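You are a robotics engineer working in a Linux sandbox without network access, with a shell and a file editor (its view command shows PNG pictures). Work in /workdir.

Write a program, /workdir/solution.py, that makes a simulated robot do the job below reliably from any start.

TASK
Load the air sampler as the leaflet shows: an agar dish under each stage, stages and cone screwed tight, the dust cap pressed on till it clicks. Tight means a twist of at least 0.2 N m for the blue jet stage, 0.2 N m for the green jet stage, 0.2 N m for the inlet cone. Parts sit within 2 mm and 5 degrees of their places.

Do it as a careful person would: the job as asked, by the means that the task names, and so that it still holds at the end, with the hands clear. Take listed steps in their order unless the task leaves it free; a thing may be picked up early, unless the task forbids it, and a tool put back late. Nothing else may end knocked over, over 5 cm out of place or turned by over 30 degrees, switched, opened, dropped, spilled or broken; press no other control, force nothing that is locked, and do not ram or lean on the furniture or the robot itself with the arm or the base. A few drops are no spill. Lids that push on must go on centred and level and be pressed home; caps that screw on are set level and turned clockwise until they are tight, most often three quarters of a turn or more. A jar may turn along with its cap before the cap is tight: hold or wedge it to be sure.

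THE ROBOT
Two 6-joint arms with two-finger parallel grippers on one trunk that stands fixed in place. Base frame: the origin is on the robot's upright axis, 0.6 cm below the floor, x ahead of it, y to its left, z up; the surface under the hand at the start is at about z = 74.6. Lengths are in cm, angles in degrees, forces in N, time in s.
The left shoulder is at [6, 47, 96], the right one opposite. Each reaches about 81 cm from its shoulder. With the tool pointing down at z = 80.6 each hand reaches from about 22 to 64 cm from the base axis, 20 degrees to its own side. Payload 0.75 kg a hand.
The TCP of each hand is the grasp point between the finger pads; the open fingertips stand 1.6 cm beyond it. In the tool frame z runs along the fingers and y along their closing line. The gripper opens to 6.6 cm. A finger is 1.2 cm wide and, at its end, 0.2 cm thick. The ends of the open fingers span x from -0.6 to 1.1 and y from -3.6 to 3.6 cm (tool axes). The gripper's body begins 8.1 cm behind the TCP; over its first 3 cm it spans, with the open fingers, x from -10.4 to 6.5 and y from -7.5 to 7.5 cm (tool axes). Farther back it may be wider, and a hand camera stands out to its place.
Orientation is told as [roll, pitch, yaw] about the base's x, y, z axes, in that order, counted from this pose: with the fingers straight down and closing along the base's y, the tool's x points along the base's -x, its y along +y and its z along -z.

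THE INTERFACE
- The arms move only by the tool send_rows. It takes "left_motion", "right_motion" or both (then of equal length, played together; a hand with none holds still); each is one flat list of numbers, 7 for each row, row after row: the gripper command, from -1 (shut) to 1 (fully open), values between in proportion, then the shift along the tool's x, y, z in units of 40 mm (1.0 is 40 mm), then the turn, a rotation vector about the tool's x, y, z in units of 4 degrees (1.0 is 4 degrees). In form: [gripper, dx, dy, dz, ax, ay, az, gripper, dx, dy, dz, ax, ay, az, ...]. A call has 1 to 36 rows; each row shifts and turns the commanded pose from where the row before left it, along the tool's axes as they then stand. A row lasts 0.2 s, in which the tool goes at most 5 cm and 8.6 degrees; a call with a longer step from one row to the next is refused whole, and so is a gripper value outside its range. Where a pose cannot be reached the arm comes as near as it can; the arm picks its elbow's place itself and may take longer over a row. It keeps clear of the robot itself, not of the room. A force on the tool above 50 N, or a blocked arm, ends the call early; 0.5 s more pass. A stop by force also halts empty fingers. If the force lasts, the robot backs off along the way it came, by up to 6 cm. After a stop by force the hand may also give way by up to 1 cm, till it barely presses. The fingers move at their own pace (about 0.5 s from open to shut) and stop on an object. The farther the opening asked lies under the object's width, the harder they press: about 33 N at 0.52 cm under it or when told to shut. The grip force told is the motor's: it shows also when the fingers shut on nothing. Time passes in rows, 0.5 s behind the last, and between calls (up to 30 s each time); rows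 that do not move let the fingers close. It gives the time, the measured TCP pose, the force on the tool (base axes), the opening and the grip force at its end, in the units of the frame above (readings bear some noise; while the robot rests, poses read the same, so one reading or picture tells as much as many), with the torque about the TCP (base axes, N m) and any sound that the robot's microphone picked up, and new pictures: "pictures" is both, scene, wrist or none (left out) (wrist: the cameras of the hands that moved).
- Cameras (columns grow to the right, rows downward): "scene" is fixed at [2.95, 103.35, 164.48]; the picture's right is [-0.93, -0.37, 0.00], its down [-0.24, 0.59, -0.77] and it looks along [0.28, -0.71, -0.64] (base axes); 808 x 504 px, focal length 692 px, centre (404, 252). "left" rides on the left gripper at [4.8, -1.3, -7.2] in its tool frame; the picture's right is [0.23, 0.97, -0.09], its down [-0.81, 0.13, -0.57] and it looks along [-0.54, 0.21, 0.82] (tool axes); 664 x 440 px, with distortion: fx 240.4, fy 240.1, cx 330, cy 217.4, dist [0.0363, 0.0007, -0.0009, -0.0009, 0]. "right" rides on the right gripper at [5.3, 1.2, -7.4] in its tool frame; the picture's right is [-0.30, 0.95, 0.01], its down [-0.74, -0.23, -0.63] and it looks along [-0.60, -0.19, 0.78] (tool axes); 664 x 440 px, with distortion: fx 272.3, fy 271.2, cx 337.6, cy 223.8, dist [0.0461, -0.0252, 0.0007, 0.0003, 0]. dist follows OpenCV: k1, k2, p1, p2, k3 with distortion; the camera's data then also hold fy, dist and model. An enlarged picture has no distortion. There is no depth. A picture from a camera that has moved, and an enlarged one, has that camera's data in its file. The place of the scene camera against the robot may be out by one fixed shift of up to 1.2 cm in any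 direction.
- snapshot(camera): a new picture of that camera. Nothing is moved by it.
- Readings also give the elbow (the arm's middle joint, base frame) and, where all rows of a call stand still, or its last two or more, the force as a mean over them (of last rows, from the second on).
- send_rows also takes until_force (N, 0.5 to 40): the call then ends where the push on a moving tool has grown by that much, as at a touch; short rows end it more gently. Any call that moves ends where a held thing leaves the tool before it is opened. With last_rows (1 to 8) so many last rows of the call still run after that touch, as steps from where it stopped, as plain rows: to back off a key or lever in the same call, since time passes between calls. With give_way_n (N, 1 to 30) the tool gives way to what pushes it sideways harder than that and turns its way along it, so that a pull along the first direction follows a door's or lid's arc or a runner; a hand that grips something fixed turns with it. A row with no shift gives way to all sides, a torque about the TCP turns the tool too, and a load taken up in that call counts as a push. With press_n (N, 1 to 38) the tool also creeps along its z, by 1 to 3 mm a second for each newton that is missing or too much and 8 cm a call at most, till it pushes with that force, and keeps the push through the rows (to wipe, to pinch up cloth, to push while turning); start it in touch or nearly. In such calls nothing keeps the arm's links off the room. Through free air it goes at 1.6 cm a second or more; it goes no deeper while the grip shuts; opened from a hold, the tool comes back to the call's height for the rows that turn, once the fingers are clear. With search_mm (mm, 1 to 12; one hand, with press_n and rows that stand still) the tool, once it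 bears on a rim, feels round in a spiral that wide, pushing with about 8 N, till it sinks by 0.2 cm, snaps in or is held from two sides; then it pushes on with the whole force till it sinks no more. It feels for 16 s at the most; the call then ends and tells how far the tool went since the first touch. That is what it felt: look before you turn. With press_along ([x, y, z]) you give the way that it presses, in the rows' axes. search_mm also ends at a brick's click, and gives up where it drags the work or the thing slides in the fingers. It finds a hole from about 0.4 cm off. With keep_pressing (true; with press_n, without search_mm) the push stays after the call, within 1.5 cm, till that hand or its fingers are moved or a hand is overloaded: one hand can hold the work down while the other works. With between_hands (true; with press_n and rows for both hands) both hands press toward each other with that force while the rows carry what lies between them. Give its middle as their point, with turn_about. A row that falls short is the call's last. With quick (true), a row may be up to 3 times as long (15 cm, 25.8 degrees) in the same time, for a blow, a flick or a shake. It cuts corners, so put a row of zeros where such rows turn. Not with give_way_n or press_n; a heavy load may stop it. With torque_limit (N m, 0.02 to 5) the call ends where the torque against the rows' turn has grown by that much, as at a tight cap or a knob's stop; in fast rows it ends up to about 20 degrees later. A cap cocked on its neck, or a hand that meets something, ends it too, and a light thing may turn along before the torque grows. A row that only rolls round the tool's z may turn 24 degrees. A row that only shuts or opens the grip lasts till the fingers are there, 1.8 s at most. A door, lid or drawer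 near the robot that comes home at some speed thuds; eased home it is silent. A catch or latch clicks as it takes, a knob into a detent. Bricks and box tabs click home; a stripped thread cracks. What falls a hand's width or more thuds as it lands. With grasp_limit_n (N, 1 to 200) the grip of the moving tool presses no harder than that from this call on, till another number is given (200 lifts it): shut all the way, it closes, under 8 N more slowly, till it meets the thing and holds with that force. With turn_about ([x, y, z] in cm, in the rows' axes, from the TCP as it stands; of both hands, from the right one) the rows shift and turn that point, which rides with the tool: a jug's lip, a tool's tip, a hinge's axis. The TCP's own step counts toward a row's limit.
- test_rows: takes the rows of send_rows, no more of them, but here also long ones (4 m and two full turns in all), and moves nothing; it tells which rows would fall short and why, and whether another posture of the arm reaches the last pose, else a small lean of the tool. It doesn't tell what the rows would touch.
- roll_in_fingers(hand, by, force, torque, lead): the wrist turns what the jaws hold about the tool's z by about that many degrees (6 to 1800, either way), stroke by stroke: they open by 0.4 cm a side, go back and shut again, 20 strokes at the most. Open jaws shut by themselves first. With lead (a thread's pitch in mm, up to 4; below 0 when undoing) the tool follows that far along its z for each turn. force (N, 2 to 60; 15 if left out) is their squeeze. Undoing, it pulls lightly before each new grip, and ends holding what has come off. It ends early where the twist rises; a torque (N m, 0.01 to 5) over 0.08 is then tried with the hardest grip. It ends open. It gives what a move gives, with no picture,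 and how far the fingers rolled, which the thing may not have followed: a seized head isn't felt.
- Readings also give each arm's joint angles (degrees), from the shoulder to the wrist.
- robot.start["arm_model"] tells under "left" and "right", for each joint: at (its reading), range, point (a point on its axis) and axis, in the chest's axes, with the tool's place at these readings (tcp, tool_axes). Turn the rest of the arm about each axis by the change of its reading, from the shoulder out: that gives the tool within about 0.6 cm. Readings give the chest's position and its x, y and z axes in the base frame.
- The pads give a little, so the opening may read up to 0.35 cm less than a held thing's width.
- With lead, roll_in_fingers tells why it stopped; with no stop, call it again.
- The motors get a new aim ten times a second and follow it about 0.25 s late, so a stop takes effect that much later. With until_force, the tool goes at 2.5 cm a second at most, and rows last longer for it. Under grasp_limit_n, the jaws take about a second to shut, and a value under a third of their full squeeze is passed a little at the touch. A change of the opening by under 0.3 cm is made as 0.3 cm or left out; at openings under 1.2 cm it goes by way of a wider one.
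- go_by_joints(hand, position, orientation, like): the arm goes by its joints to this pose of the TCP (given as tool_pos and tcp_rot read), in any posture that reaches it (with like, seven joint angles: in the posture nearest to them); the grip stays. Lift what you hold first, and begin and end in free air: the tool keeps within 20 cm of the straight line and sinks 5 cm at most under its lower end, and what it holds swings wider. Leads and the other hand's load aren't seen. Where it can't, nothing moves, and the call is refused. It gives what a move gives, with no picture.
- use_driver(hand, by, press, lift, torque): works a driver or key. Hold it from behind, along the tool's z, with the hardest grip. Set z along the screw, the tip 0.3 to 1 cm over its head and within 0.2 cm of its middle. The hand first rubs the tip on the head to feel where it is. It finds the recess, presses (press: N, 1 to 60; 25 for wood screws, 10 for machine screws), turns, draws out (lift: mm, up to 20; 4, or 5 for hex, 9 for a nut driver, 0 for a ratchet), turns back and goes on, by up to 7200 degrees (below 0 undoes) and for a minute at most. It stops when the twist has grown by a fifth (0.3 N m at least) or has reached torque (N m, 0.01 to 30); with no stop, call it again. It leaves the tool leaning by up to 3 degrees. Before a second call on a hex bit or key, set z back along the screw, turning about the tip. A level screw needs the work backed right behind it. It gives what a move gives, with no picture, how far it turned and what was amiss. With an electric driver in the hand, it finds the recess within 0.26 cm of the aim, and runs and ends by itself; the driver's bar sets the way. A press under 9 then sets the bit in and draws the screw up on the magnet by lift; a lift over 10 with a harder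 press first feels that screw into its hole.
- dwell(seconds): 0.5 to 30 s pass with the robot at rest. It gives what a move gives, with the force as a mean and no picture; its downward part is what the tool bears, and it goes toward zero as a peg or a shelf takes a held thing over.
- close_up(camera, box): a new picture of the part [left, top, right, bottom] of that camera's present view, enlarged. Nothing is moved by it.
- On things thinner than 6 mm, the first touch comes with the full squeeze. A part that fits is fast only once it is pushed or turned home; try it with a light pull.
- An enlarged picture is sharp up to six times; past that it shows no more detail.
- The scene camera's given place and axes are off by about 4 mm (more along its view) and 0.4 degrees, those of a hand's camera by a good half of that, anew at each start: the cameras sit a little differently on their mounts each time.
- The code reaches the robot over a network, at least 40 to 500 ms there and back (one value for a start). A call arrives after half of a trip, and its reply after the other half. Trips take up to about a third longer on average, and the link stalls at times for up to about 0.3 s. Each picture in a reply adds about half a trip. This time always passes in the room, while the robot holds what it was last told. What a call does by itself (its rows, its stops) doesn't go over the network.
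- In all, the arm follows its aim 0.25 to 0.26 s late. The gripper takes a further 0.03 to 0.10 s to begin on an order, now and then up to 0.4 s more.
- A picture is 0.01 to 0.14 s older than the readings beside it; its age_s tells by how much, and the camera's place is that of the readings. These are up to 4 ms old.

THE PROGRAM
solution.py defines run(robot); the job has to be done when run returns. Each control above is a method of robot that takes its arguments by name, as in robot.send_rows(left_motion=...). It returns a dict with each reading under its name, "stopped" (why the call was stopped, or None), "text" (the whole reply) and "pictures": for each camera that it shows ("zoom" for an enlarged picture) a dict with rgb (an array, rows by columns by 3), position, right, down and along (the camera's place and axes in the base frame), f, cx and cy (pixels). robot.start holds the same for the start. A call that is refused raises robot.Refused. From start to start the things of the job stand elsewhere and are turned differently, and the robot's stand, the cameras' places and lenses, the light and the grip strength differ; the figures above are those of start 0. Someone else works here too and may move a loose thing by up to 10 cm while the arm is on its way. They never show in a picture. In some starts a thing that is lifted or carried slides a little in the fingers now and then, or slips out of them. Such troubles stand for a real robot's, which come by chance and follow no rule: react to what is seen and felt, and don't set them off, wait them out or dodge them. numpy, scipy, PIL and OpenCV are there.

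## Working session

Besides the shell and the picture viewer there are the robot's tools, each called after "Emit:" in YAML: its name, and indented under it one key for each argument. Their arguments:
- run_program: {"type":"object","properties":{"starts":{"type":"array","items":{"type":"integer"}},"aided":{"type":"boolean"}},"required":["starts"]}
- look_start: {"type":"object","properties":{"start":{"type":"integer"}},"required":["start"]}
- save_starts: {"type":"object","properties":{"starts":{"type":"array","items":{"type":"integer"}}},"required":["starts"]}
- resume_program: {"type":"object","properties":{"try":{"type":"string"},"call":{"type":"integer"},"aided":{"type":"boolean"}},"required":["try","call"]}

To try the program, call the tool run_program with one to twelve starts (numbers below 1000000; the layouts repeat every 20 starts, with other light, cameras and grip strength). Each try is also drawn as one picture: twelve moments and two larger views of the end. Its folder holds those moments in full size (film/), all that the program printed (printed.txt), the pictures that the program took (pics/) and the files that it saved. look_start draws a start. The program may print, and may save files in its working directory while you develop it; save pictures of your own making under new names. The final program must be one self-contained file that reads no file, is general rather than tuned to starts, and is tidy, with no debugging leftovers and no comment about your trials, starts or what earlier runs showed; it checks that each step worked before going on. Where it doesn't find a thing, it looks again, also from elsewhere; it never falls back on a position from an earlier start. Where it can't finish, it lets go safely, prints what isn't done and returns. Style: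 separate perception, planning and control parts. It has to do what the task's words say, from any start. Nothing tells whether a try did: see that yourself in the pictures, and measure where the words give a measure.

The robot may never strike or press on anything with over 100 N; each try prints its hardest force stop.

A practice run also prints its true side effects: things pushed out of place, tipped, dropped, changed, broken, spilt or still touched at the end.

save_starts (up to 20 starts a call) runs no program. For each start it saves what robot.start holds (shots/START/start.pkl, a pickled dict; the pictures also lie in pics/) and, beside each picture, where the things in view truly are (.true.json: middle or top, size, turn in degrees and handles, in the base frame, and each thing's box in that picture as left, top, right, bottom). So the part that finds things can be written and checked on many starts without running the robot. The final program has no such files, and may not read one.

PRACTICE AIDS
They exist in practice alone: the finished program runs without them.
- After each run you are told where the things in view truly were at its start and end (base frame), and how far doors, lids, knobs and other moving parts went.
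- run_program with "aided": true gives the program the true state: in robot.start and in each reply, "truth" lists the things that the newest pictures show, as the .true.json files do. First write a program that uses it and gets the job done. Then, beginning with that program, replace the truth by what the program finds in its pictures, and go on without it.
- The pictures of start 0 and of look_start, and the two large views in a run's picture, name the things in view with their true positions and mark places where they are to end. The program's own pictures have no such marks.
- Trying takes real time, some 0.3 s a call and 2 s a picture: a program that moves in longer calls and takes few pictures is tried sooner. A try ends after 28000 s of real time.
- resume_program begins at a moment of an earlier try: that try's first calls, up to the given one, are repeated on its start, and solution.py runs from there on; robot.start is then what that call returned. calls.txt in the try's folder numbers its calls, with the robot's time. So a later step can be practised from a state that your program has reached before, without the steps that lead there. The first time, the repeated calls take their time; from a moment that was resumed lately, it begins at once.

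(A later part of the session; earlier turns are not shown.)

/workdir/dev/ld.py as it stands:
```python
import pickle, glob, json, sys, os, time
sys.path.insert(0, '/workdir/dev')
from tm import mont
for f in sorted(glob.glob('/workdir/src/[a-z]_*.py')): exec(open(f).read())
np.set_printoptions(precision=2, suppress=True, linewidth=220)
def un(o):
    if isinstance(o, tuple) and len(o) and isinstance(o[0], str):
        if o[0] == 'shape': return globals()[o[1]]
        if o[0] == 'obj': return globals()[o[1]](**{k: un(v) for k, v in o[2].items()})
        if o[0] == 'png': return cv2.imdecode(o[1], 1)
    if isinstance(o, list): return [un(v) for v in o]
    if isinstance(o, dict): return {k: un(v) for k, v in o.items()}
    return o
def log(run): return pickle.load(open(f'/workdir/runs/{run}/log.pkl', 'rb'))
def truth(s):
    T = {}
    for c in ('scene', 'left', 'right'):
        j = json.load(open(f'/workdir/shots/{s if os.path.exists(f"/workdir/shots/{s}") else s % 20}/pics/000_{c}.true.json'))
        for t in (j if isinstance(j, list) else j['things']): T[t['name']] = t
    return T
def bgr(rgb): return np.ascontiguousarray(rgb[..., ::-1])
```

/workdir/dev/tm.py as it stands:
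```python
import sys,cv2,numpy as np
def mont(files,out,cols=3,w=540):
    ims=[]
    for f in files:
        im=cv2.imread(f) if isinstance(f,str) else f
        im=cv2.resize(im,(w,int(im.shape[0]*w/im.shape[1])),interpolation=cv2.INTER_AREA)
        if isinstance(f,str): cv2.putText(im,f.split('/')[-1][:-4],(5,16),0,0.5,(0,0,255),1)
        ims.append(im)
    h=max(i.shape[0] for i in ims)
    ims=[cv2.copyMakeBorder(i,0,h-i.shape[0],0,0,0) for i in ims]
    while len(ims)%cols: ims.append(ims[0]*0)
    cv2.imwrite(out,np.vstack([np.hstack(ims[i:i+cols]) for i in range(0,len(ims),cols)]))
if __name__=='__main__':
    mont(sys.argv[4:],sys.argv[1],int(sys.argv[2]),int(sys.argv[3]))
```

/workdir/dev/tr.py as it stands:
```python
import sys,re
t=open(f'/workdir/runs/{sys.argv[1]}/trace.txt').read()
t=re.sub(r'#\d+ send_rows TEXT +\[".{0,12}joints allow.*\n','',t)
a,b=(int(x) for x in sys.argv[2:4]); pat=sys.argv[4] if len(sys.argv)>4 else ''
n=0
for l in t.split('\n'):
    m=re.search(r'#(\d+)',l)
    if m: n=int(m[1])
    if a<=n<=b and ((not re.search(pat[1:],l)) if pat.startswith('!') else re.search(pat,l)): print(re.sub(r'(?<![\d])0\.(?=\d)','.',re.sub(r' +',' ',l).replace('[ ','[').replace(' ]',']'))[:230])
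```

```bash
cd /workdir && cat src/e_control.py; cat dev/hooks.py; cat dev/mk.sh
```

```text
# ======================================================================================
# Control: the link to the robot, and arms that make up for their joints' friction
# ======================================================================================

class Mishap(Exception):
    """A step went wrong; another attempt may mend it."""


class Slip(Mishap):
    """What the fingers held has left them."""


def require(value, complaint):
    if not value:
        raise Mishap(complaint)
    return value


class Link:
    """Passes calls to the robot and keeps its newest readings."""

    def __init__(self, robot):
        self.robot = robot
        self.readings = dict(robot.start)
        self.snaps = 0

    def call(self, name, **arguments):
        try:
            reply = getattr(self.robot, name)(**arguments)
        except self.robot.Refused as refusal:
            raise Mishap(f"the robot refused a call: {refusal}") from refusal
        self.readings.update(reply)
        self.snaps += bool(re.search("heard:.*(snap|click)", reply["text"]))
        return reply


class Friction:
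    """How far each joint stays behind its aim, moving up or down; learnt as the arm moves."""
    LEARNING_RATE = np.array([0.3, 0.6, 0.35, 0.15, 0.25, 0.15])

    def __init__(self, linkage):
        self.linkage = linkage
        self.learnt = np.zeros((2, 6))

    def bounds(self, q):
        stretch = flat_length(self.linkage.chain(q)[1] - self.linkage.shoulder) / 50
        rising = [-0.14, -0.15 + 0.55 * stretch, -0.45 + 0.45 * stretch, -0.1, -0.08, -0.1]
        falling = [0.14, 0.4 + 2.15 * stretch, 0.15 + 0.6 * stretch, 0.1, 0.2, 0.2]
        return np.array([rising, falling]) + self.learnt

    def lag(self, q, senses):
        """Joint angles less their aims; a sense of zero leaves a joint in the middle of its play."""
        rising, falling = self.bounds(q)
        return (rising + falling) / 2 + senses * (rising - falling) / 2

    def learn(self, q, aim, senses):
        miss = np.clip(q - aim - self.lag(q, senses), -0.8, 0.8) * self.LEARNING_RATE
        self.learnt[0] += miss * np.select([senses > 0, senses < 0], [1, 0.5])
        self.learnt[1] += miss * np.select([senses < 0, senses > 0], [1, 0.5])


class Arm:
    """One arm with its gripper and its camera."""
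    ROW_SHIFT, ROW_TURN, ROWS_PER_CALL = 4.0, 4.0, 36
    LEAST_MOVE = np.array([0.035, 0.04, 0.07, 0.08, 0.08, 0.3])
    SOFTNESS = np.array([0.2, 0.28, 0.15, 0.3, 0.3, 0])       # degrees for each N m
    NUDGE = np.array([0, 0, 0, 0, 0, 2.5])      # a small roll makes the motors take up a tiny change of aim

    def __init__(self, link, side):
        start = link.robot.start
        self.link, self.side = link, side
        self.motors = Linkage(start["arm_model"][side], start["chest position"])     # as read and commanded
        self.linkage = Linkage(start["arm_model"][side], start["chest position"])    # as set right by the camera
        self.friction = Friction(self.motors)
        self.aim = self.read_pose
        self.asked_opening = FULL_OPENING
        self.load = None            # the body in the fingers, in the tool's frame
        self.mounted_camera = Camera.of(start["pictures"][side]).in_tool(self.read_pose)

    def reading(self, name):
        return np.array(self.link.readings[f"{self.side}_{name}"], float)

    @property
    def read_pose(self):
        rotation = Rotation.from_euler("xyz", self.reading("tcp_rot"), degrees=True).as_matrix()
        return Pose(self.reading("tool_pos"), rotation @ TOOL_DOWN)

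    @property
    def joints(self):
        return self.motors.joints(self.read_pose)

    @property
    def pose(self):
        return self.linkage.pose(self.joints)

    @property
    def opening(self):
        return float(self.reading("gripper_width"))

    @property
    def twist(self):
        """The torque against a clockwise turn, from the wrist's roll, which has the least friction of all joints."""
        return -self.reading("ft_torque") @ self.read_pose.axes[:, 2]

    @property
    def fingers(self):
        return Fingers(self.pose, self.opening)

    @property
    def camera(self):
        return self.mounted_camera.in_world(self.pose)

    def bearing_of(self, point):
        return bearing(point - self.linkage.shoulder)

    def view(self, box=None):
        """An enlarged part of the camera's picture, or the whole of it."""
        box = box or [0, 0, *self.camera.size.tolist()]
        picture = self.link.call("close_up", camera=self.side, box=box)["pictures"]["zoom"]
        return View(picture["rgb"], replace(Camera.of(picture), eye=self.camera.eye, axes=self.camera.axes))

    def calibrate_camera(self):
        """Finds where the camera sits against the fingertips; tells whether that worked."""
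        pose = self.pose
        shift, quality = fit_fingers(self.view(self.camera.box_round(pose.to_world(PINCH), 4.2)), self.fingers)
        if quality > 0.8:
            self.mounted_camera = replace(self.mounted_camera, eye=self.mounted_camera.eye - shift @ pose.axes)
        return quality > 0.8

    def correct(self, bodies=(), rotation=np.eye(3), step=np.zeros(3)):
        """Turns the hand's assumed pose about the wrist and shifts it, and with it bodies that were seen from it."""
        seen = [body.in_tool(self.pose) for body in bodies]
        self.linkage = self.linkage.corrected(self.joints, rotation, step)
        return [body.in_world(self.pose) for body in seen]

    def level_by(self, upright):
        """Corrects the hand's pose by a body seen just now that stands upright; returns that body."""
        return self.correct([upright], turn_onto(upright.axis, Z))[0]

    def triangulate(self, looks):
        """Corrects the hand's pose by two looks at an upright body, between which only the waist has turned.

        Each look is the joint angles and the body in the tool's frame. Returns the body at the
        size and distance that the parallax gives.
        """
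        for _ in range(4):
            poses = [self.linkage.pose(q) for q, _ in looks]
            first, second = (body.in_world(pose) for (_, body), pose in zip(looks, poses))
            eyes = np.array([pose.to_world(self.mounted_camera.eye) for pose in poses])
            travelled = eyes[1] - eyes[0]
            apparent = travelled + first.top - second.top
            self.correct(rotation=frame(unit(travelled), Z).T @ frame(unit(apparent), first.axis + second.axis))
        ratio = np.linalg.norm(travelled) / np.linalg.norm(apparent)
        return Body(second.shape, eyes[1] + ratio * (second.foot - eyes[1]), Z, ratio * second.scale)

    def send(self, aims, **options):
        """Plays a row for each aim, or more rows where a step is too long."""
        steps = []
        for start, aim in zip([self.aim, *aims], aims):
            count = 1 + int(max(np.linalg.norm(aim.pos - start.pos) / 4.8,
                                np.linalg.norm(turn_vector(start.axes.T @ aim.axes)) / 8.2))
            steps += [start.toward(aim, (k + 1) / count) for k in range(count)]
        while steps:
            batch, steps = steps[:self.ROWS_PER_CALL], steps[self.ROWS_PER_CALL:]
            rows = [[2 * self.asked_opening / FULL_OPENING - 1, *(start.to_tool(step.pos) / self.ROW_SHIFT),
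                     *(turn_vector(start.axes.T @ step.axes) / self.ROW_TURN)]
                    for start, step in zip([self.aim, *batch], batch)]
            reply = self.link.call("send_rows", **{f"{self.side}_motion": np.ravel(rows).tolist()}, **options)
            self.aim = self.read_pose if reply["stopped"] else batch[-1]
            if "out of reach" in reply["text"]:
                self.renew_aim()
                raise Mishap("the hand fell short of its goal")
            if reply["stopped"]:
                raise (Slip if "left the tool" in reply["stopped"] else Mishap)(reply["stopped"])

    def renew_aim(self):
        """Gives the motors a known aim where the hand is: rows only tell steps, whose errors add up."""
        self.aim = self.resting_aim(self.joints)
        angles = Rotation.from_matrix(self.aim.axes @ TOOL_DOWN).as_euler("xyz", degrees=True)
        with contextlib.suppress(Mishap):
            self.link.call("go_by_joints", hand=self.side, position=self.aim.pos.tolist(),
                           orientation=angles.tolist(), like=self.reading("joint angles").tolist())

    def follow(self, path, free=True, nudge=False, **options):
        """Moves through a list of joint angles, with each aim set ahead by its joint's lag."""
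        path = paced([self.joints, *path])
        steps = np.diff(path, axis=0)
        senses = np.sign(steps) * (np.abs(steps).sum(0) > self.LEAST_MOVE)
        aims = [q - self.friction.lag(q, sense) for q, sense in zip(path, [0.7 * senses[0], *senses])]
        last = aims.pop()
        aims += [last + nudge * self.NUDGE, last, last]
        self.send([self.motors.pose(aim) for aim in aims], **options)
        if free:
            held_up = self.pose.pos[2] - self.linkage.pose(path[-1]).pos[2]
            require(held_up < 0.7 or self.reading("wrist_force")[2] < 10, "something is in the hand's way")
            self.friction.learn(self.joints, last, senses[-1])

    def glide(self, goal, pace=1.0, **options):
        """Moves the tool along a straight line, `pace` cm in a row."""
        self.follow(straight_path(self.linkage, self.pose, within_reach(self.linkage, goal), pace), **options)

    def settle(self, goal, sideways=0.06, upward=0.1, tries=8):
        """Moves to a pose and corrects until the readings agree with it."""
        for attempt in range(tries):
            pose = self.pose
            miss = goal.to_world(PINCH) - pose.to_world(PINCH)
            askew = np.linalg.norm(turn_vector(goal.axes @ pose.axes.T))
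            if max(flat_length(miss) / sideways, abs(miss[2]) / upward, askew) < 1 + attempt / tries:
                return
            self.glide(goal, 0.6, nudge=True)

    def resting_aim(self, q, force=np.zeros(3)):
        """The aim that keeps the joints in the middle of their play while the fingertips exert a force."""
        return self.motors.pose(q - self.friction.lag(q, 0) + self.SOFTNESS * self.motors.torques(q, force))

    def shut(self, force):
        self.asked_opening = 0
        self.send([self.aim] * 8, grasp_limit_n=force)

    def set_fingers(self, opening, rows=4):
        self.asked_opening = min(opening, FULL_OPENING)
        self.send([self.resting_aim(self.joints)] * rows, grasp_limit_n=FULL_GRIP)

    def let_go(self, opening, way_out=2 * Z):
        self.set_fingers(opening)
        self.load = None
        self.glide(self.pose.shifted(way_out), 0.6, free=False)


# ---- development hooks ----
import pickle, time, builtins, traceback
np.set_printoptions(precision=2, suppress=True, linewidth=220)
LOG = []; NCALL = [0]; NAME = ['']; OUT = open('trace.txt', 'w'); SUM = []
def print(*a, **k):
    builtins.print(*a, **k, file=OUT); OUT.flush()
    if 'end' not in k and not str(a[0]).startswith('#'): builtins.print('#%d' % NCALL[0], *[str(x)[:150] for x in a])
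def note(*a): print('#%d' % NCALL[0], *['%.2f' % x if isinstance(x, float) else x for x in a])
def st(a, tag, ref=None):
    p = a.pose; b = a.load and a.load.in_world(p)
    note(tag, *(('foot-ref', b.foot - ref, 'tilt', np.degrees(b.axis[:2])) if ref is not None else ('pinch', p.to_world(PINCH))), 'F', a.reading('wrist_force').round(), 'T', a.reading('ft_torque'), 'w', a.opening, a.reading('grasp_force'))
def truth(a):
    T = [t for t in a.link.readings.get('truth', []) if NAME[0] in t['name']]
    if 'truth' in a.link.robot.start:
        T = [t for t in a.link.call('snapshot', camera=a.side)['truth'] if NAME[0] in t['name']]
        note('TRUTH', [(t['centre'], t['foot_top_z'], t['yaw'], t['tilt']) for t in T])
def report(job):
    b = job.bench; LOG.append(('bench', _plain([(t.body, t.tint) for t in b.things]), _plain(b.sampler), _plain(b.leaflet), b.table, b.scale, job.to_do[:]))
    note('order', [n[:2] for n in job.to_do], 'sampler', b.sampler.socket.foot, b.sampler.heading, 'leaflet', b.leaflet.foot, 'things', len(b.things))
    for n, t in b.named(job.to_do).items(): note('  ', n, t.body.foot, float(np.degrees(np.angle(t.tint))), abs(t.tint))
def _plain(o):
    if isinstance(o, Shape) and isinstance(o.rings, tuple): return ('shape', [k for k in ('SOCKET', 'STAGE', 'DISH', 'CONE', 'CAP') if globals()[k] is o][0])
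    if hasattr(o, '__dataclass_fields__'): return ('obj', type(o).__name__, {k: _plain(getattr(o, k)) for k in o.__dataclass_fields__})
    if isinstance(o, (list, tuple)): return [_plain(x) for x in o]
    return o
def _wrap():
    global fit_body, look
    call0 = Link.call
    def call(self, name, **a):
        r = call0(self, name, **a); NCALL[0] += 1
        LOG.append(('call', NCALL[0], name, a, {k: v for k, v in r.items() if k != 'pictures'}))
        extra = [l for l in r['text'].split('\n') if not l.startswith(('left_', 'right_', 'chest', 'time_s', 'taken', 'stopped', 'stops so')) and 'f, cx and cy' not in l and 'joints allow' not in l]
        if r['stopped'] or extra: note(name, 'STOP' if r['stopped'] else 'TEXT', r['stopped'] or '', extra)
        return r
    Link.call = call
    view0 = Arm.view
    def view(self, box=None):
        v = view0(self, box); LOG.append(('view', NCALL[0], ('png', cv2.imencode('.png', v.rgb)[1]), _plain(v.camera), _plain(self.fingers))); return v
    Arm.view = view
    learn0 = Friction.learn
    def learn(self, q, aim, senses):
        LOG.append(('lag', NCALL[0], self.linkage.sense, q, aim, senses, self.lag(q, senses))); learn0(self, q, aim, senses)
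    Friction.learn = learn
    settle0 = Arm.settle
    def settle(self, goal, *a, **k):
        n = NCALL[0]; r = settle0(self, goal, *a, **k); LOG.append(('settle', n, NCALL[0] - n, a, self.pose.to_world(PINCH) - goal.to_world(PINCH))); return r
    Arm.settle = settle
    fit0 = fit_body
    def fit_body(view, guess, doubt, blockers=()):
        m = fit0(view, guess, doubt, blockers)
        LOG.append(('fit', NCALL[0], _plain(guess), _plain(doubt), _plain(blockers), _plain(m))); LAST[0] = m
        return m
    look0 = look
    def look(arm, guess, *a, **k):
        LAST[0] = None; b = look0(arm, guess, *a, **k); m = LAST[0]
        if m: note('   look', _plain(guess.shape)[1], float(m.quality), m.body.middle - guess.middle, np.degrees((m.body.axis - guess.axis)[:2]).round(1), '' if b else 'REJECTED')
        else: note('   look: out of view')
        return b
LAST = [None]
_wrap()
_run0 = run
def run(robot):
    try: _run0(robot)
    except Exception: print('CRASH', traceback.format_exc()[-140:]); print('#', traceback.format_exc())
    finally: pickle.dump(LOG, open('log.pkl', 'wb'))
#!/bin/sh
cd /workdir
if [ $# -eq 0 ]; then cat src/[a-z]_*.py | grep -v '#D$' > solution.py; else cat src/[a-z]_*.py "$@" > solution.py; fi
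python3 -c "
import ast;ast.parse(open('solution.py').read())"
```

```bash
cd /workdir && cat src/a_geometry.py
```

```text
"""Loads the air sampler: three agar dishes, two jet stages, the inlet cone and the dust cap.

Lengths are in cm and angles in degrees. The file has five parts: geometry, perception,
planning, control, and the job that ties them together.
"""
import contextlib
import copy
import functools
import itertools
import re
from dataclasses import dataclass, replace

import cv2
import numpy as np
from scipy.optimize import least_squares, linear_sum_assignment
from scipy.spatial.transform import Rotation

# ======================================================================================
# Geometry: rigid motions, the arms' kinematics and the shapes of the parts
# ======================================================================================

X, Y, Z = np.eye(3)


def unit(v):
    return v / np.linalg.norm(v, axis=-1, keepdims=True)


def turn(vector):
    """The rotation matrix of a rotation vector."""
    return cv2.Rodrigues(np.radians(np.asarray(vector, float)))[0]


def turn_vector(matrix):
    return Rotation.from_matrix(matrix).as_rotvec(degrees=True)


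def angle_between(a, b):
    return np.degrees(np.arctan2(np.linalg.norm(np.cross(a, b)), a @ b))


def turn_onto(a, b):
    """The least rotation that takes direction a to direction b."""
    return turn(frame(a, np.cross(a, b))[0] * angle_between(a, b))


def frame(axis, toward):
    """Rows x, y, z of a frame with z along the axis and x as near to `toward` as can be."""
    y = unit(np.cross(axis, toward + 1e-9))
    return np.array([np.cross(y, axis), y, axis])


def bearing(v):
    return np.degrees(np.arctan2(v[1], v[0]))


def flat_length(v):
    return np.hypot(v[..., 0], v[..., 1])


def grid(*ranges):
    """A row for each combination of values from some ranges."""
    return np.stack(np.meshgrid(*ranges), -1).reshape(-1, len(ranges))


def box_distance(excess):
    """The signed distance from a box, given by how much each point lies beyond each pair of faces."""
    return np.linalg.norm(np.maximum(excess, 0), axis=-1) + np.minimum(excess.max(-1), 0)


@dataclass(frozen=True)
class Pose:
    """The place of a tool and its axes (columns)."""
    pos: np.ndarray
    axes: np.ndarray

    def to_world(self, points):
        return self.pos + points @ self.axes.T

    def to_tool(self, points):
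        return (points - self.pos) @ self.axes

    def shifted(self, step):
        return Pose(self.pos + step, self.axes)

    def turned(self, rotation, about):
        return Pose(about + rotation @ (self.pos - about), rotation @ self.axes)

    def toward(self, other, share):
        rotation = turn(share * turn_vector(other.axes @ self.axes.T))
        return Pose(self.pos + share * (other.pos - self.pos), rotation @ self.axes)


TOOL_DOWN = np.diag([-1.0, 1.0, -1.0])
FULL_OPENING = 6.6
PINCH = np.array([0.39, 0.0, 1.6])      # midway between the fingertips, in the tool frame


def trunk_distance(points):
    """How far points are from the platform that carries the arms."""
    return box_distance(points[:, [0, 2]] - [17.2, 86])


def pinch_pose(point, heading, tilt):
    """Fingertips round a point, closing level, leaning from straight down toward the heading."""
    axes = turn(heading * Z) @ turn(-tilt * Y) @ TOOL_DOWN
    return Pose(point - axes @ PINCH, axes)


class Linkage:
    """An arm's six joints: waist, shoulder, elbow, forearm roll, wrist pitch and wrist roll."""
    UPPER_ARM, FOREARM, HAND, CRANK = 30.585, 30.0, 19.975, 11.227

    def __init__(self, model, chest):
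        self.shoulder = np.array(chest) + model["point"][1]
        self.sense = np.sign(model["axis"][0][2])
        self.limits = np.delete(np.array(model["range"]), 2, axis=0)
        self.twist = np.eye(3)      # how the hand is turned off its readings, in the waist's axes

    def chain(self, q):
        """The elbow, the wrist and the tool's pose at these joint angles."""
        waist = turn(self.sense * q[0] * Z)
        elbow = self.shoulder + self.UPPER_ARM * (waist @ turn((q[1] + self.CRANK) * Y))[:, 2]
        forearm = turn((q[1] + q[2]) * Y)
        wrist = elbow + self.FOREARM * waist @ forearm[:, 2]
        hand = turn(self.sense * q[3] * Z) @ turn(q[4] * Y) @ turn(self.sense * q[5] * Z)
        axes = waist @ self.twist @ forearm @ hand
        return elbow, wrist, Pose(wrist + self.HAND * axes[:, 2], axes)

    def pose(self, q):
        return self.chain(q)[2]

    def torques(self, q, force):
        """The joints' torques (N m) by which the fingertips exert a force."""
        tips = np.array([self.pose(q + step).to_world(PINCH) for step in np.eye(7, 6) * np.degrees(0.01)])
        return (tips[:6] - tips[6]) @ force

    def to_wrist(self, pose):
        return pose.pos - self.HAND * pose.axes[:, 2] - self.shoulder

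    def spare_reach(self, pose):
        return self.UPPER_ARM + self.FOREARM - np.linalg.norm(self.to_wrist(pose))

    def corrected(self, q, rotation, step):
        """The linkage whose hand, at these joint angles, is turned about the wrist and shifted by so much more."""
        waist, linkage = turn(self.sense * q[0] * Z), copy.copy(self)
        linkage.twist, linkage.shoulder = waist.T @ rotation @ waist @ self.twist, self.shoulder + step
        return linkage

    def joints(self, pose):
        """The joint angles for a pose, elbow up; beyond reach, those of the stretched arm."""
        wrist = self.to_wrist(pose)
        span, a, b = np.linalg.norm(wrist), self.UPPER_ARM, self.FOREARM
        cosines = [(span ** 2 - a * a - b * b) / (2 * a * b), wrist[2] / span,
                   (span ** 2 + a * a - b * b) / (2 * a * span)]
        bend, slope, lift = np.degrees(np.arccos(np.clip(cosines, -1, 1)))
        m = (turn(bearing(wrist) * Z) @ self.twist @ turn((slope - lift + bend) * Y)).T @ pose.axes
        pitch = np.degrees(np.arccos(np.clip(m[2, 2], -1, 1)))
        return np.array([self.sense * bearing(wrist), slope - lift - self.CRANK, bend + self.CRANK,
                         self.sense * bearing(m[:, 2]), pitch, self.sense * bearing([-m[2, 0], m[2, 1]])])


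@dataclass(frozen=True)
class Grip:
    """Where the fingertips hold an end of a part: their gap, how far in from that end, and how far off its axis."""
    width: float
    depth: float
    offset: float = 0.0


@dataclass(frozen=True)
class Shape:
    """A round part of nominal size, by radii and by heights over its foot."""
    radius: float
    height: float
    top_grip: Grip
    foot_grip: Grip
    sink: float         # how far its foot ends below the top of what it sits on
    rings: tuple        # sharp circular edges: (radius, height)
    walls: tuple        # outer walls: (lower radius, upper radius, lower height, upper height)
    solids: tuple       # what blocks the sight: (inner radius, then as for a wall)


DRUM_WALL = Grip(0.35, 0.7, 2.9)


def necked(top):
    """A drum that ends in the threaded neck with the recess for a dish."""
    ledge, floor = top - 0.8, top - 0.3
    return Shape(3.15, top, Grip(5.6, 0.42), DRUM_WALL, 0.8,
                 rings=((2.705, top + .01), (2.8, top - .05), (2.572, top - .13), (2.57, floor),
                        (2.81, floor - .01), (2.8, ledge), (3.115, ledge), (3.152, ledge - .05), (3.14, 0),
                        (2.87, 0)),
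                 walls=((3.148, 3.148, 0, ledge), (2.8, 2.8, ledge, top)),
                 solids=((0, 3.12, 3.12, 0, ledge), (0, 2.78, 2.78, 0, floor),
                         (2.58, 2.78, 2.78, 0, top - .14), (2.67, 2.77, 2.77, 0, top)))


SOCKET = necked(1.6)
STAGE = necked(3.5)
DISH = Shape(2.5, 1.3, Grip(5, 0.52), Grip(5, 0.52), 0.3,
             rings=((2.482, 1.26), (2.377, 1.267), (2.37, .4), (2.511, 0)),
             walls=((2.505, 2.505, 0, 1.27),),
             solids=((0, 2.5, 2.5, 0, .4), (2.38, 2.5, 2.5, 0, 1.27)))
CONE = Shape(3.15, 5.4, Grip(2.4, 0.7), DRUM_WALL, 0.8,
             rings=((1.161, 5.387), (1.205, 5.344), (.891, 5.384), (1.2, 4.21), (1.502, 4.184),
                    (3.156, 2.572), (3.151, 0), (2.87, 0)),
             walls=((3.16, 3.16, 0, 2.57), (3.156, 1.487, 2.57, 4.19), (1.2, 1.2, 4.2, 5.35)),
             solids=((0, 3.15, 3.15, 0, 2.6), (0, 3.2, 1.48, 2.5, 4.19), (0, 1.18, 1.18, 0, 5.37)))
CAP = Shape(1.5, 1.6, Grip(3, 0.75), Grip(3, 0.75), 1.2,
            rings=((1.401, 1.588), (1.504, 1.487), (1.482, 0), (1.22, 0)),
            walls=((1.497, 1.497, 0, 1.49),),
            solids=((0, 1.49, 1.49, 0, 1.49), (0, 1.4, 1.4, 0, 1.59)))


@dataclass(frozen=True)
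class Body:
    """A shape at a place: the middle of its foot, its axis and its size against the nominal one."""
    shape: Shape
    foot: np.ndarray
    axis: np.ndarray
    scale: float

    def at(self, height):
        """The point on the axis at a nominal height."""
        return self.foot + self.axis * height * self.scale

    @property
    def middle(self):
        return self.at(self.shape.height / 2)

    @property
    def top(self):
        return self.at(self.shape.height)

    @property
    def lean(self):
        return angle_between(self.axis, Z)

    def levels(self):
        """The heights of its lowest and its highest point."""
        heights = [self.at(z)[2] + side * r * self.scale * flat_length(self.axis)
                   for r, z in self.shape.rings for side in (1, -1)]
        return min(heights), max(heights)

    @property
    def radius(self):
        return self.shape.radius * self.scale

    def shifted(self, step):
        return replace(self, foot=self.foot + step)

    def pointed(self, axis):
        """This body turned about its middle."""
        return replace(self, axis=axis, foot=self.middle - axis * self.shape.height * self.scale / 2)

    def resting_on(self, spot):
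        return self.shifted(spot - [*self.middle[:2], self.levels[0]])

    def seat_for(self, shape):
        """Another shape as it sits when it is home on this one."""
        return replace(self, shape=shape, foot=self.at(self.shape.height - shape.sink))

    def joined_with(self, bodies):
        """This body with the edges of all these bodies, which stand on its axis."""
        rises = [(body.shape, (body.foot - self.foot) @ self.axis / self.scale) for body in bodies]
        return replace(self, shape=replace(
            self.shape,
            rings=[(r, z + rise) for shape, rise in rises for r, z in shape.rings],
            walls=[(*r, z0 + rise, z1 + rise) for shape, rise in rises for *r, z0, z1 in shape.walls],
            solids=[(*r, z0 + rise, z1 + rise) for shape, rise in rises for *r, z0, z1 in shape.solids]))

    def in_tool(self, pose):
        return replace(self, foot=pose.to_tool(self.foot), axis=self.axis @ pose.axes)

    def in_world(self, pose):
        return replace(self, foot=pose.to_world(self.foot), axis=pose.axes @ self.axis)

    def distance(self, points):
        """How far points are from the upright column under the body's highest point."""
        return box_distance(np.c_[flat_length(points - self.middle) - self.radius, points[:, 2] - self.levels[1]])

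    def contains(self, points, skin=0.03):
        d = (points - self.foot) / self.scale
        z = d @ self.axis
        r = np.sqrt(np.maximum((d * d).sum(-1) - z * z, 0))
        hit = np.zeros(z.shape, bool)
        for inner, r0, r1, z0, z1 in self.shape.solids:
            outer = r0 + (r1 - r0) * (z - z0) / (z1 - z0)
            hit |= (z > z0 + skin) & (z < z1 - skin) & (r < outer - skin) & (r >= inner + skin * (inner > 0))
        return hit

    def outline(self, eye, spacing):
        """Points and tangents of the sharp edges, and of the walls' contours as seen from the eye."""
        axes = frame(self.axis, eye - self.foot)
        out, _, up = axes @ (eye - self.foot) / self.scale
        points, tangents = [], []
        for r, z in self.shape.rings:
            t = np.linspace(-np.pi, np.pi, int(2 * np.pi * r / spacing), endpoint=False)
            points.append(np.c_[r * np.cos(t), r * np.sin(t), np.full_like(t, z)])
            tangents.append(np.c_[-np.sin(t), np.cos(t), np.zeros_like(t)])
        for (r0, r1, z0, z1), side in itertools.product(self.shape.walls, (1, -1)):
            cos = (r0 + (r1 - r0) * (up - z0) / (z1 - z0)) / out
            if abs(cos) < 1:
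                spoke = np.array([cos, side * np.sqrt(1 - cos * cos), 0])
                low, high = r0 * spoke + z0 * Z, r1 * spoke + z1 * Z
                count = max(2, int(1.5 * np.linalg.norm(high - low) / spacing))
                points.append(low + (np.arange(count)[:, None] + .5) / count * (high - low))
                tangents.append(np.tile(unit(high - low), (count, 1)))
        return self.foot + self.scale * np.vstack(points) @ axes, np.vstack(tangents) @ axes


@dataclass(frozen=True)
class Fingers:
    """The two wedge-shaped fingers of a tool."""
    pose: Pose
    opening: float
    TIP_BACK, TIP_FRONT, TIP_THICKNESS = -0.1, 0.885, 0.19
    BACK_SLOPE, FRONT_SLOPE, INNER_SLOPE, OUTER_SLOPE = -0.355, 0.205, 0.097, 0.432

    def contains(self, points, skin=0.1):
        x, y, z = np.moveaxis(self.pose.to_tool(points), -1, 0)
        rise, out = PINCH[2] - z, np.abs(y) - self.opening / 2
        return ((rise > -skin) & (rise < 7)
                & (x > self.TIP_BACK + self.BACK_SLOPE * rise - skin)
                & (x < self.TIP_FRONT + self.FRONT_SLOPE * rise + skin)
                & (out > self.INNER_SLOPE * rise - skin)
                & (out < self.TIP_THICKNESS + self.OUTER_SLOPE * rise + skin))

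    def outline(self):
        """Points and tangents of the edges near the tips that the hand's own camera sees."""
        points, tangents = [], []
        back = np.array([self.TIP_BACK, self.opening / 2, PINCH[2]])
        front = np.array([self.TIP_FRONT, self.opening / 2, PINCH[2]])
        edges = [(back, front - back), (back, 2 * np.array([self.BACK_SLOPE, self.INNER_SLOPE, -1])),
                 (front + self.TIP_THICKNESS * Y, 2 * np.array([self.FRONT_SLOPE, self.OUTER_SLOPE, -1]))]
        for (start, run_along), side in itertools.product(edges, (1, -1)):
            points.append((start + np.linspace(.12, .88, 14)[:, None] * run_along) * [1, side, 1])
            tangents.append(np.tile(unit(run_along) * [1, side, 1], (14, 1)))
        return self.pose.to_world(np.vstack(points)), np.vstack(tangents) @ self.pose.axes.T


@dataclass(frozen=True)
class Sampler:
    """The clamped housing under the socket; its heading points away from its display."""
    socket: Body
    heading: float
    HEIGHT, HALF_DEPTH, HALF_WIDTH = 6.0, 5.5, 7.5
    # the housing, its clamps and their feet, and its lead: the middle and the half size of each
    BLOCKS = (((0, 0, -6), (5.5, 7.5, 6)), ((0, 0, -6), (1.4, 9.3, 4.5)), ((0, 0, -6), (1.5, 10.5, 1)),
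              ((7, -4, -6), (2.8, 1.2, 2.5)))

    def to_local(self, points):
        return (points - self.socket.foot) @ turn(self.heading * Z) / self.socket.scale

    def contains(self, points):
        at, half = self.BLOCKS[0]
        return (np.abs(self.to_local(points) - at) < half).all(-1)

    def distance(self, points):
        local = self.to_local(points)
        return self.socket.scale * np.min([box_distance(np.abs(local - at) - half) for at, half in self.BLOCKS], 0)

    def top_edges(self):
        corners = np.array([(1, 1, 0), (1, -1, 0), (-1, -1, 0), (-1, 1, 0)]) * [self.HALF_DEPTH, self.HALF_WIDTH, 0]
        corners = self.socket.foot + self.socket.scale * corners @ turn(self.heading * Z).T
        sides = np.roll(corners, 1, axis=0) - corners
        points = corners + np.linspace(0.1, 0.9, 12)[:, None, None] * sides
        return points.reshape(-1, 3), np.tile(unit(sides), (12, 1))


@dataclass(frozen=True)
class Leaflet:
    """The leaning board, by the middle of its lower edge, the way it faces away from us, and its size."""
    foot: np.ndarray
    heading: float
    scale: float
    WIDTH, HEIGHT, LEAN = 40.0, 28.3, 30.0
    COLUMNS = np.linspace(-19.4, 19.4, 5)
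    ROWS = np.array([25.3, 17.05, 8.8, 0.7])

    @property
    def axes(self):
        """Rows: to the right, up the board, and out of its face."""
        return (turn(self.heading * Z) @ turn(self.LEAN * Y) @ np.array([-Y, Z, -X]).T).T

    def panel(self, number):
        """Where a numbered panel shows its new part, across and up the board."""
        row, column = divmod(number - 1, 4)
        return np.array([self.COLUMNS[column:column + 2].mean(), self.ROWS[row] - 3.9])

    def at(self, spots):
        return self.foot + self.scale * spots @ self.axes[:2]

    def outline(self, spacing):
        """Points and tangents of the board's edges and of the lines between its panels."""
        left, right = -self.WIDTH / 2, self.WIDTH / 2
        lines = [[(left, v), (right, v)] for v in (0, *self.ROWS[:3], self.HEIGHT)]
        lines += [[(u, 0), (u, self.HEIGHT)] for u in (left, right)]
        lines += [[(u, self.ROWS[2 if u else 3]), (u, self.ROWS[0])] for u in self.COLUMNS[1:4]]
        points, tangents = [], []
        for start, end in self.at(np.array(lines)):
            points.append(np.linspace(start, end, 3 + int(np.linalg.norm(end - start) / spacing))[1:-1])
            tangents.append(np.tile(unit(end - start), (len(points[-1]), 1)))
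        return np.vstack(points), np.vstack(tangents)

    def distance(self, points):
        across, up, out = self.axes @ (points - self.foot).T
        return box_distance(np.c_[abs(across) - self.scale * self.WIDTH / 2, up - self.scale * self.HEIGHT, out])

    def hides(self, point, eye):
        start, end = (np.array([eye, point]) - self.foot) @ self.axes.T / self.scale
        return end[2] < 0 and abs(start[0] + (end - start)[0] * start[2] / (start - end)[2]) < self.WIDTH / 2
```

```bash
cd /workdir && python3 dev/tr.py 036_start342 95 145 | cut -c1-200 | head -60; cat dev/calls.py; python3 dev/calls.py 036_start342 108 123 | cut -c1-220
```

```text
#97 look DISH .93 [.08 .08 -0.] [.1 -.2] 
#97 inspect [.08 .08 -0.] [.13 -.16]
#104 MOUNT blue jet stage right 40 18.52 5.35
#107 look Shape .71 [2.31 -.66 1.79] [-.9 .4] 
#110 look STAGE .94 [-2. .27 -1.75] [.6 .3] 
#113 look STAGE .94 [.02 .1 0.] [-.1 -.2] 
blue jet stage: the fingers missed the part
#127 RELAY blue jet stage right 54 28.56 [33.1 18.31 73.62] .00 25.72
#130 look STAGE .90 [.31 -.01 .23] [-.6 .2] 
#133 look STAGE .81 [-0. .13 .07] [-.1 -.1] 
blue jet stage: the fingers missed the part
blue jet stage: there is no room to take it
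blue jet stage: there is no room to take it
blue jet stage: there is no room to take it
blue jet stage: there is no room to take it
blue jet stage: there is no room to take it
blue jet stage: there is no room to take it
Stopped: trouble with the blue jet stage.
Not done: blue jet stage, red agar dish, green jet stage, brown agar dish, inlet cone, dust cap.

exec(open('/workdir/dev/ld.py').read())
L=log(sys.argv[1]); a,b=int(sys.argv[2]),int(sys.argv[3])
for e in L:
    if e[0]=='call' and a<=e[1]<=b:
        r=e[4]; arg=e[3]
        side='left' if 'left_motion' in arg else 'right'
        if e[2]!='send_rows': print(e[1],e[2]); continue
        print(e[1],'t%.0f'%r['time_s'],side[0],len(arg[side+'_motion'])//7,{k:v for k,v in arg.items() if 'motion' not in k} or '',np.array(r[side+'_tool_pos']),np.array(r[side+'_tcp_rot']).round(),r[side+'_gripper_width'],r[side+'_grasp_force'],np.array(r[side+'_wrist_force']).round(),np.array(r[side+'_ft_torque']),(r['stopped'] or '')[:70], r.get('sound') or '')
108 go_by_joints
109 t287 r 35  [ 74.36 -25.55  84.92] [ -1. -38.  19.] 6.6 0.0 [-21.  -6.   2.] [-0.07  0.31  0.06]  
110 close_up
111 t291 r 12  [ 72.66 -25.28  83.55] [ -2. -37.  20.] 6.6 0.1 [29.  9. -5.] [-0.04  0.28  0.  ]  
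112 t294 r 11  [ 72.81 -25.26  79.15] [ -1. -37.  19.] 6.6 0.0 [-23.  -8.   4.] [ 0.03  0.1  -0.04]  
113 close_up
114 t296 r 5  [ 72.78 -25.14  78.84] [ -1. -37.  19.] 6.6 0.1 [-12.  -4.   4.] [-0.17  0.24 -0.02]  
115 t298 r 4  [ 72.77 -25.16  78.77] [ -1. -37.  19.] 6.6 0.0 [4. 2. 3.] [-0.03  0.29 -0.04]  
116 t299 r 4  [ 72.76 -25.16  78.31] [ -2. -37.  20.] 6.6 0.1 [-7. -3.  3.] [-0.1   0.28 -0.01]  
117 t301 r 5  [ 72.75 -25.16  77.88] [ -1. -37.  19.] 6.6 0.0 [5. 2. 3.] [ 0.04  0.11 -0.04]  
118 t302 r 4  [ 72.73 -25.14  77.86] [ -1. -37.  19.] 6.6 0.1 [-1. -1.  3.] [ 0.    0.17 -0.05]  
119 t304 r 4  [ 72.69 -25.2   77.59] [ -1. -37.  19.] 6.6 0.1 [-12.  -4.   4.] [-0.01 -0.07 -0.04]  
120 t308 r 8 {'grasp_limit_n': 16} [ 72.58 -25.3   77.36] [ -2. -36.  20.] 0.0 0.1 [-2. -1.  2.] [-0.11  0.15  0.06]  
121 t310 r 4 {'grasp_limit_n': 200} [ 72.57 -25.31  77.42] [ -2. -36.  19.] 1.3 0.1 [-18.  -6.   1.] [ 0.1  -0.24  0.  ]  
122 t312 r 7  [ 72.39 -25.36  78.8 ] [ -2. -35.  19.] 1.3 0.0 [11.  4. -6.] [ 0.02 -0.28  0.01]  
123 go_by_joints
```

```bash
cd /workdir && cat dev/show.py | head -40; ls runs/036_start342 runs/036_start342/film; cat runs/036_start342/*.txt | grep -i "blue" | head; python3 dev/show.py 036_start342:110,113,130,133; python3 dev/calls.py 036_start342 131 142 | cut -c1-220
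```

```text
exec(open('/workdir/dev/ld.py').read())
ims=[]
for spec in sys.argv[1:]:
    run,ns=spec.split(':'); L=log(run)
    for n in map(int,ns.split(',')):
        v=[e for e in L if e[0]=='view' and e[1]==n][0]; im=bgr(un(v[2])); cam=un(v[3])
        F=[e for e in L if e[0]=='fit' and e[1]==n]
        if F:
            f=max(F,key=lambda e:un(e[5]).quality); m=un(f[5])
            for p in Sketch(cam,m.body,un(f[4]),0.3).pixels: cv2.circle(im,tuple(int(x) for x in np.clip(p+.5,-999,9999)),1,(255,0,255),-1)
            cv2.putText(im,' '.join('%.2f'%un(e[5]).quality for e in F),(5,50),0,0.8,(0,0,255),2)
        cv2.putText(im,str(n),(5,24),0,0.8,(0,0,255),2); ims.append(im)
mont(ims,'/workdir/view/show.png',min(len(ims),3) if len(ims)!=4 else 2,520 if len(ims)<5 else 440)
runs/036_start342:
calls.txt
film
film.png
log.pkl
pics
printed.txt
solution.py
trace.txt

runs/036_start342/film:
00_0s.png
01_21s.png
02_52s.png
03_80s.png
04_114s.png
05_138s.png
06_179s.png
07_213s.png
08_271s.png
09_320s.png
10_404s.png
11_460s.png
#120 blue jet stage: the fingers missed the part
#139 blue jet stage: the fingers missed the part
#145 blue jet stage: there is no room to take it
#151 blue jet stage: there is no room to take it
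#157 blue jet stage: there is no room to take it
#163 blue jet stage: there is no room to take it
#169 blue jet stage: there is no room to take it
#175 blue jet stage: there is no room to take it
#175 Stopped: trouble with the blue jet stage.
#178 Not done: blue jet stage, red agar dish, green jet stage, brown agar dish, inlet cone, dust cap.
131 t332 r 5  [ 75.37 -24.12  80.57] [ -0. -52.  29.] 6.58 0.1 [-20.  -4.   6.] [-0.11  0.3   0.14]  
132 t334 r 7  [ 75.42 -23.9   78.64] [ -1. -52.  29.] 6.58 0.1 [-22.  -4.   6.] [ 0.08 -0.18 -0.17]  
133 close_up
134 t336 r 4  [ 75.37 -23.9   78.29] [ -0. -52.  29.] 6.58 0.1 [-9. -1.  5.] [-0.09  0.11  0.09]  
135 t337 r 4  [ 75.5  -23.8   78.27] [ -0. -52.  29.] 6.58 0.0 [-22.  -4.   7.] [ 0.07 -0.21 -0.17]  
136 t339 r 6  [ 75.62 -24.05  77.68] [ -1. -52.  29.] 6.58 0.0 [-22.  -4.   6.] [ 0.07 -0.16 -0.12]  
137 t341 r 4  [ 75.56 -23.82  77.75] [ -0. -52.  29.] 6.58 0.0 [-8. -1.  1.] [-0.07 -0.26 -0.1 ]  
138 t342 r 4  [ 75.43 -23.74  77.46] [ -0. -51.  29.] 6.58 0.0 [-10.  -3.   6.] [0.02 0.21 0.04]  
139 t347 r 8 {'grasp_limit_n': 16} [ 75.38 -23.6   77.42] [ -1. -51.  29.] 0.0 0.0 [-17.  -3.   6.] [ 0.05 -0.1  -0.09]  
140 t348 r 4 {'grasp_limit_n': 200} [ 75.52 -23.55  77.64] [ -1. -52.  30.] 1.3 0.0 [-10.  -1.   2.] [-0.05 -0.24 -0.12]  
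141 t350 r 7  [ 75.56 -23.55  79.47] [ -1. -51.  30.] 1.3 0.2 [24.  5. -9.] [ 0.05 -0.1  -0.08]  
142 go_by_joints
```

View /workdir/view/show.png

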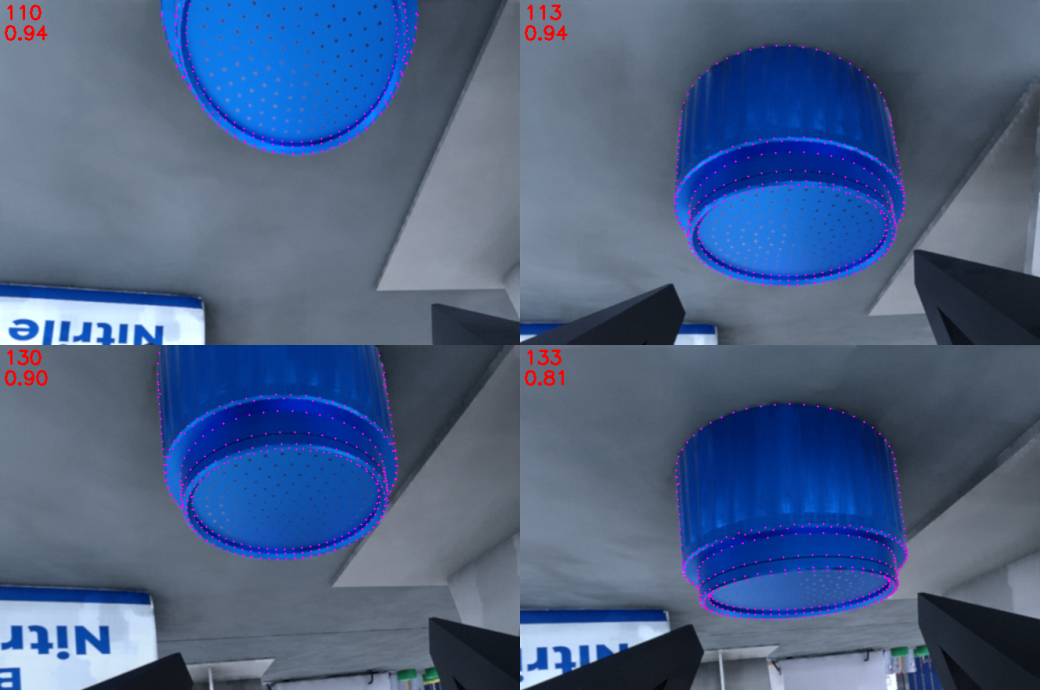

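```bash
cd /workdir && head -30 runs/036_start342/trace.txt | cut -c1-200; cat dev/ld.py; cat dev/aims.py; grep -h gauge runs/03[56]_*/trace.txt | tr '\n' ' '; ls runs | grep -E "^03[56]" | tr '\n' ' '
```

```text
#15    look SOCKET 0.86 [ 0.24  0.45 -0.08] [-0.2 -0.1] 
#18    look SOCKET 0.89 [ 0.38 -0.6  -0.06] [ 0.1 -0.3] 
#18 gauge 100.86 73.62
#31    look Shape 0.84 [-0.62 -0.19  0.33] [ 0.2 -0.3] 
#39    look Shape 0.71 [-1.57 -0.9  -2.21] [-0.8  1.1] 
#56 order ['ye', 'bl', 're', 'gr', 'br', 'in', 'du'] sampler [49.56 -0.57 79.67] -0.76 leaflet [69.06  4.76 73.88] things 7
#56    yellow agar dish [54.82 23.87 73.45] 42.50 1.30
#56    blue jet stage [ 75.93 -24.    75.53] -152.95 1.00
#56    red agar dish [33.34 -4.07 76.1 ] -1.27 0.94
#56    green jet stage [ 55.75 -26.4   75.72] 139.41 0.93
#56    brown agar dish [ 34.55 -16.12  76.18] 11.89 0.55
#56    inlet cone [ 59.24 -16.28  74.76] -83.94 0.02
#56    dust cap [47.28 15.14 73.32] 23.01 1.39
#62 MOUNT yellow agar dish left 28 44.10 1.91
#65    look Shape 0.92 [ 0.85  0.93 -0.52] [-1.1 -1. ] 
#68    look DISH 0.97 [-1.15 -0.22  0.3 ] [2. 0.] 
#71    look DISH 0.90 [0.01 0.01 0.01] [-0.1  0.1] 
#79    look DISH 0.93 [-0.02  0.01 -0.  ] [-0.1 -0.1] 
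#81    look DISH 0.93 [ 0.01 -0.   -0.01] [-0.   0.1] 
#82    look Shape 0.92 [ 0.01  0.06 -0.03] [ 0.1 -0.2] 
#82 direct [ 0.01  0.06 -0.03]
#88 above foot-ref [ 0.04 -0.01  0.26] tilt [ 0.08 -0.09] F [ 10. -11.  -1.] T [0.2  0.2  0.03] w 5.02 6.6
#90    look DISH 0.89 [-0. -0. -0.] [-0.1 -0. ] 
#90 lower foot-ref [-0.05  0.04  0.16] tilt [ 0.16 -0.12] F [-1.  0.  4.] T [0.15 0.23 0.05] w 5.02 6.1
#92    look DISH 0.90 [-0.    0.01  0.  ] [ 1.  -1.2] 
#92 lower foot-ref [ 0.05  0.04 -0.19] tilt [ 1.1 -1.4] F [-4.  3.  3.] T [0.15 0.26 0.02] w 5.02 5.9
#97    look DISH 0.93 [ 0.08  0.08 -0.  ] [ 0.1 -0.2] 
#97 inspect [ 0.08  0.08 -0.  ] [ 0.13 -0.16]
#104 MOUNT blue jet stage right 40 18.52 5.35
#107    look Shape 0.71 [ 2.31 -0.66  1.79] [-0.9  0.4] 
import pickle, glob, json, sys, os, time
sys.path.insert(0, '/workdir/dev')
from tm import mont
for f in sorted(glob.glob('/workdir/src/[a-z]_*.py')): exec(open(f).read())
np.set_printoptions(precision=2, suppress=True, linewidth=220)
def un(o):
    if isinstance(o, tuple) and len(o) and isinstance(o[0], str):
        if o[0] == 'shape': return globals()[o[1]]
        if o[0] == 'obj': return globals()[o[1]](**{k: un(v) for k, v in o[2].items()})
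        if o[0] == 'png': return cv2.imdecode(o[1], 1)
    if isinstance(o, list): return [un(v) for v in o]
    if isinstance(o, dict): return {k: un(v) for k, v in o.items()}
    return o
def log(run): return pickle.load(open(f'/workdir/runs/{run}/log.pkl', 'rb'))
def truth(s):
    T = {}
    for c in ('scene', 'left', 'right'):
        j = json.load(open(f'/workdir/shots/{s if os.path.exists(f"/workdir/shots/{s}") else s % 20}/pics/000_{c}.true.json'))
        for t in (j if isinstance(j, list) else j['things']): T[t['name']] = t
    return T
def bgr(rgb): return np.ascontiguousarray(rgb[..., ::-1])
exec(open('/workdir/dev/ld.py').read())
L=log(sys.argv[1]); C={e[1]:e for e in L if e[0]=='call'}
for n in map(int,sys.argv[2].split(',')):
    a=C[n][3]; side='left' if 'left_motion' in a else 'right'; r=[C[k][4] for k in range(1,n) if side+'_tool_pos' in C[k][4]][-1]
    p=Pose(np.array(r[side+'_tool_pos']),Rotation.from_euler('xyz',r[side+'_tcp_rot'],degrees=True).as_matrix()@TOOL_DOWN); print(n,p.pos)
    for row in np.reshape(a[side+'_motion'],(-1,7))[:int(sys.argv[3])]:
        p=Pose(p.to_world(4*row[1:4]),p.axes@turn(4*row[4:])); print('  ',p.pos.round(1),Rotation.from_matrix(p.axes@TOOL_DOWN).as_euler('xyz',degrees=True).round())
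    print(C[n][4]['stopped'])
#22 gauge 104.01 73.49 #23 gauge 102.51 73.68 #15 gauge 95.38 74.36 #16 gauge 106.45 73.85 #19 gauge 100.23 73.66 #18 gauge 106.99 73.56 #16 gauge 94.37 74.28 #86 gauge 101.08 73.67 #19 gauge 107.19 73.73 #14 gauge 96.51 73.61 #14 gauge 103.95 73.54 #23 gauge 102.62 73.69 #23 gauge 102.59 73.66 #19 gauge 100.38 73.66 #21 gauge 105.86 74.91 #16 gauge 98.81 74.43 #17 gauge 100.92 72.93 #24 gauge 93.20 74.36 #16 gauge 106.24 74.54 #17 gauge 102.59 73.84 #15 gauge 95.98 73.21 #16 gauge 100.69 73.34 #16 gauge 104.92 73.24 #18 gauge 100.86 73.62 035_start309 035_start314 035_start320 035_start321 035_start322 035_start323 035_start324 035_start325 035_start326 035_start328 035_start329 035_start334 036_start314 036_start322 036_start330 036_start331 036_start332 036_start333 036_start335 036_start336 036_start337 036_start338 036_start339 036_start342 
```

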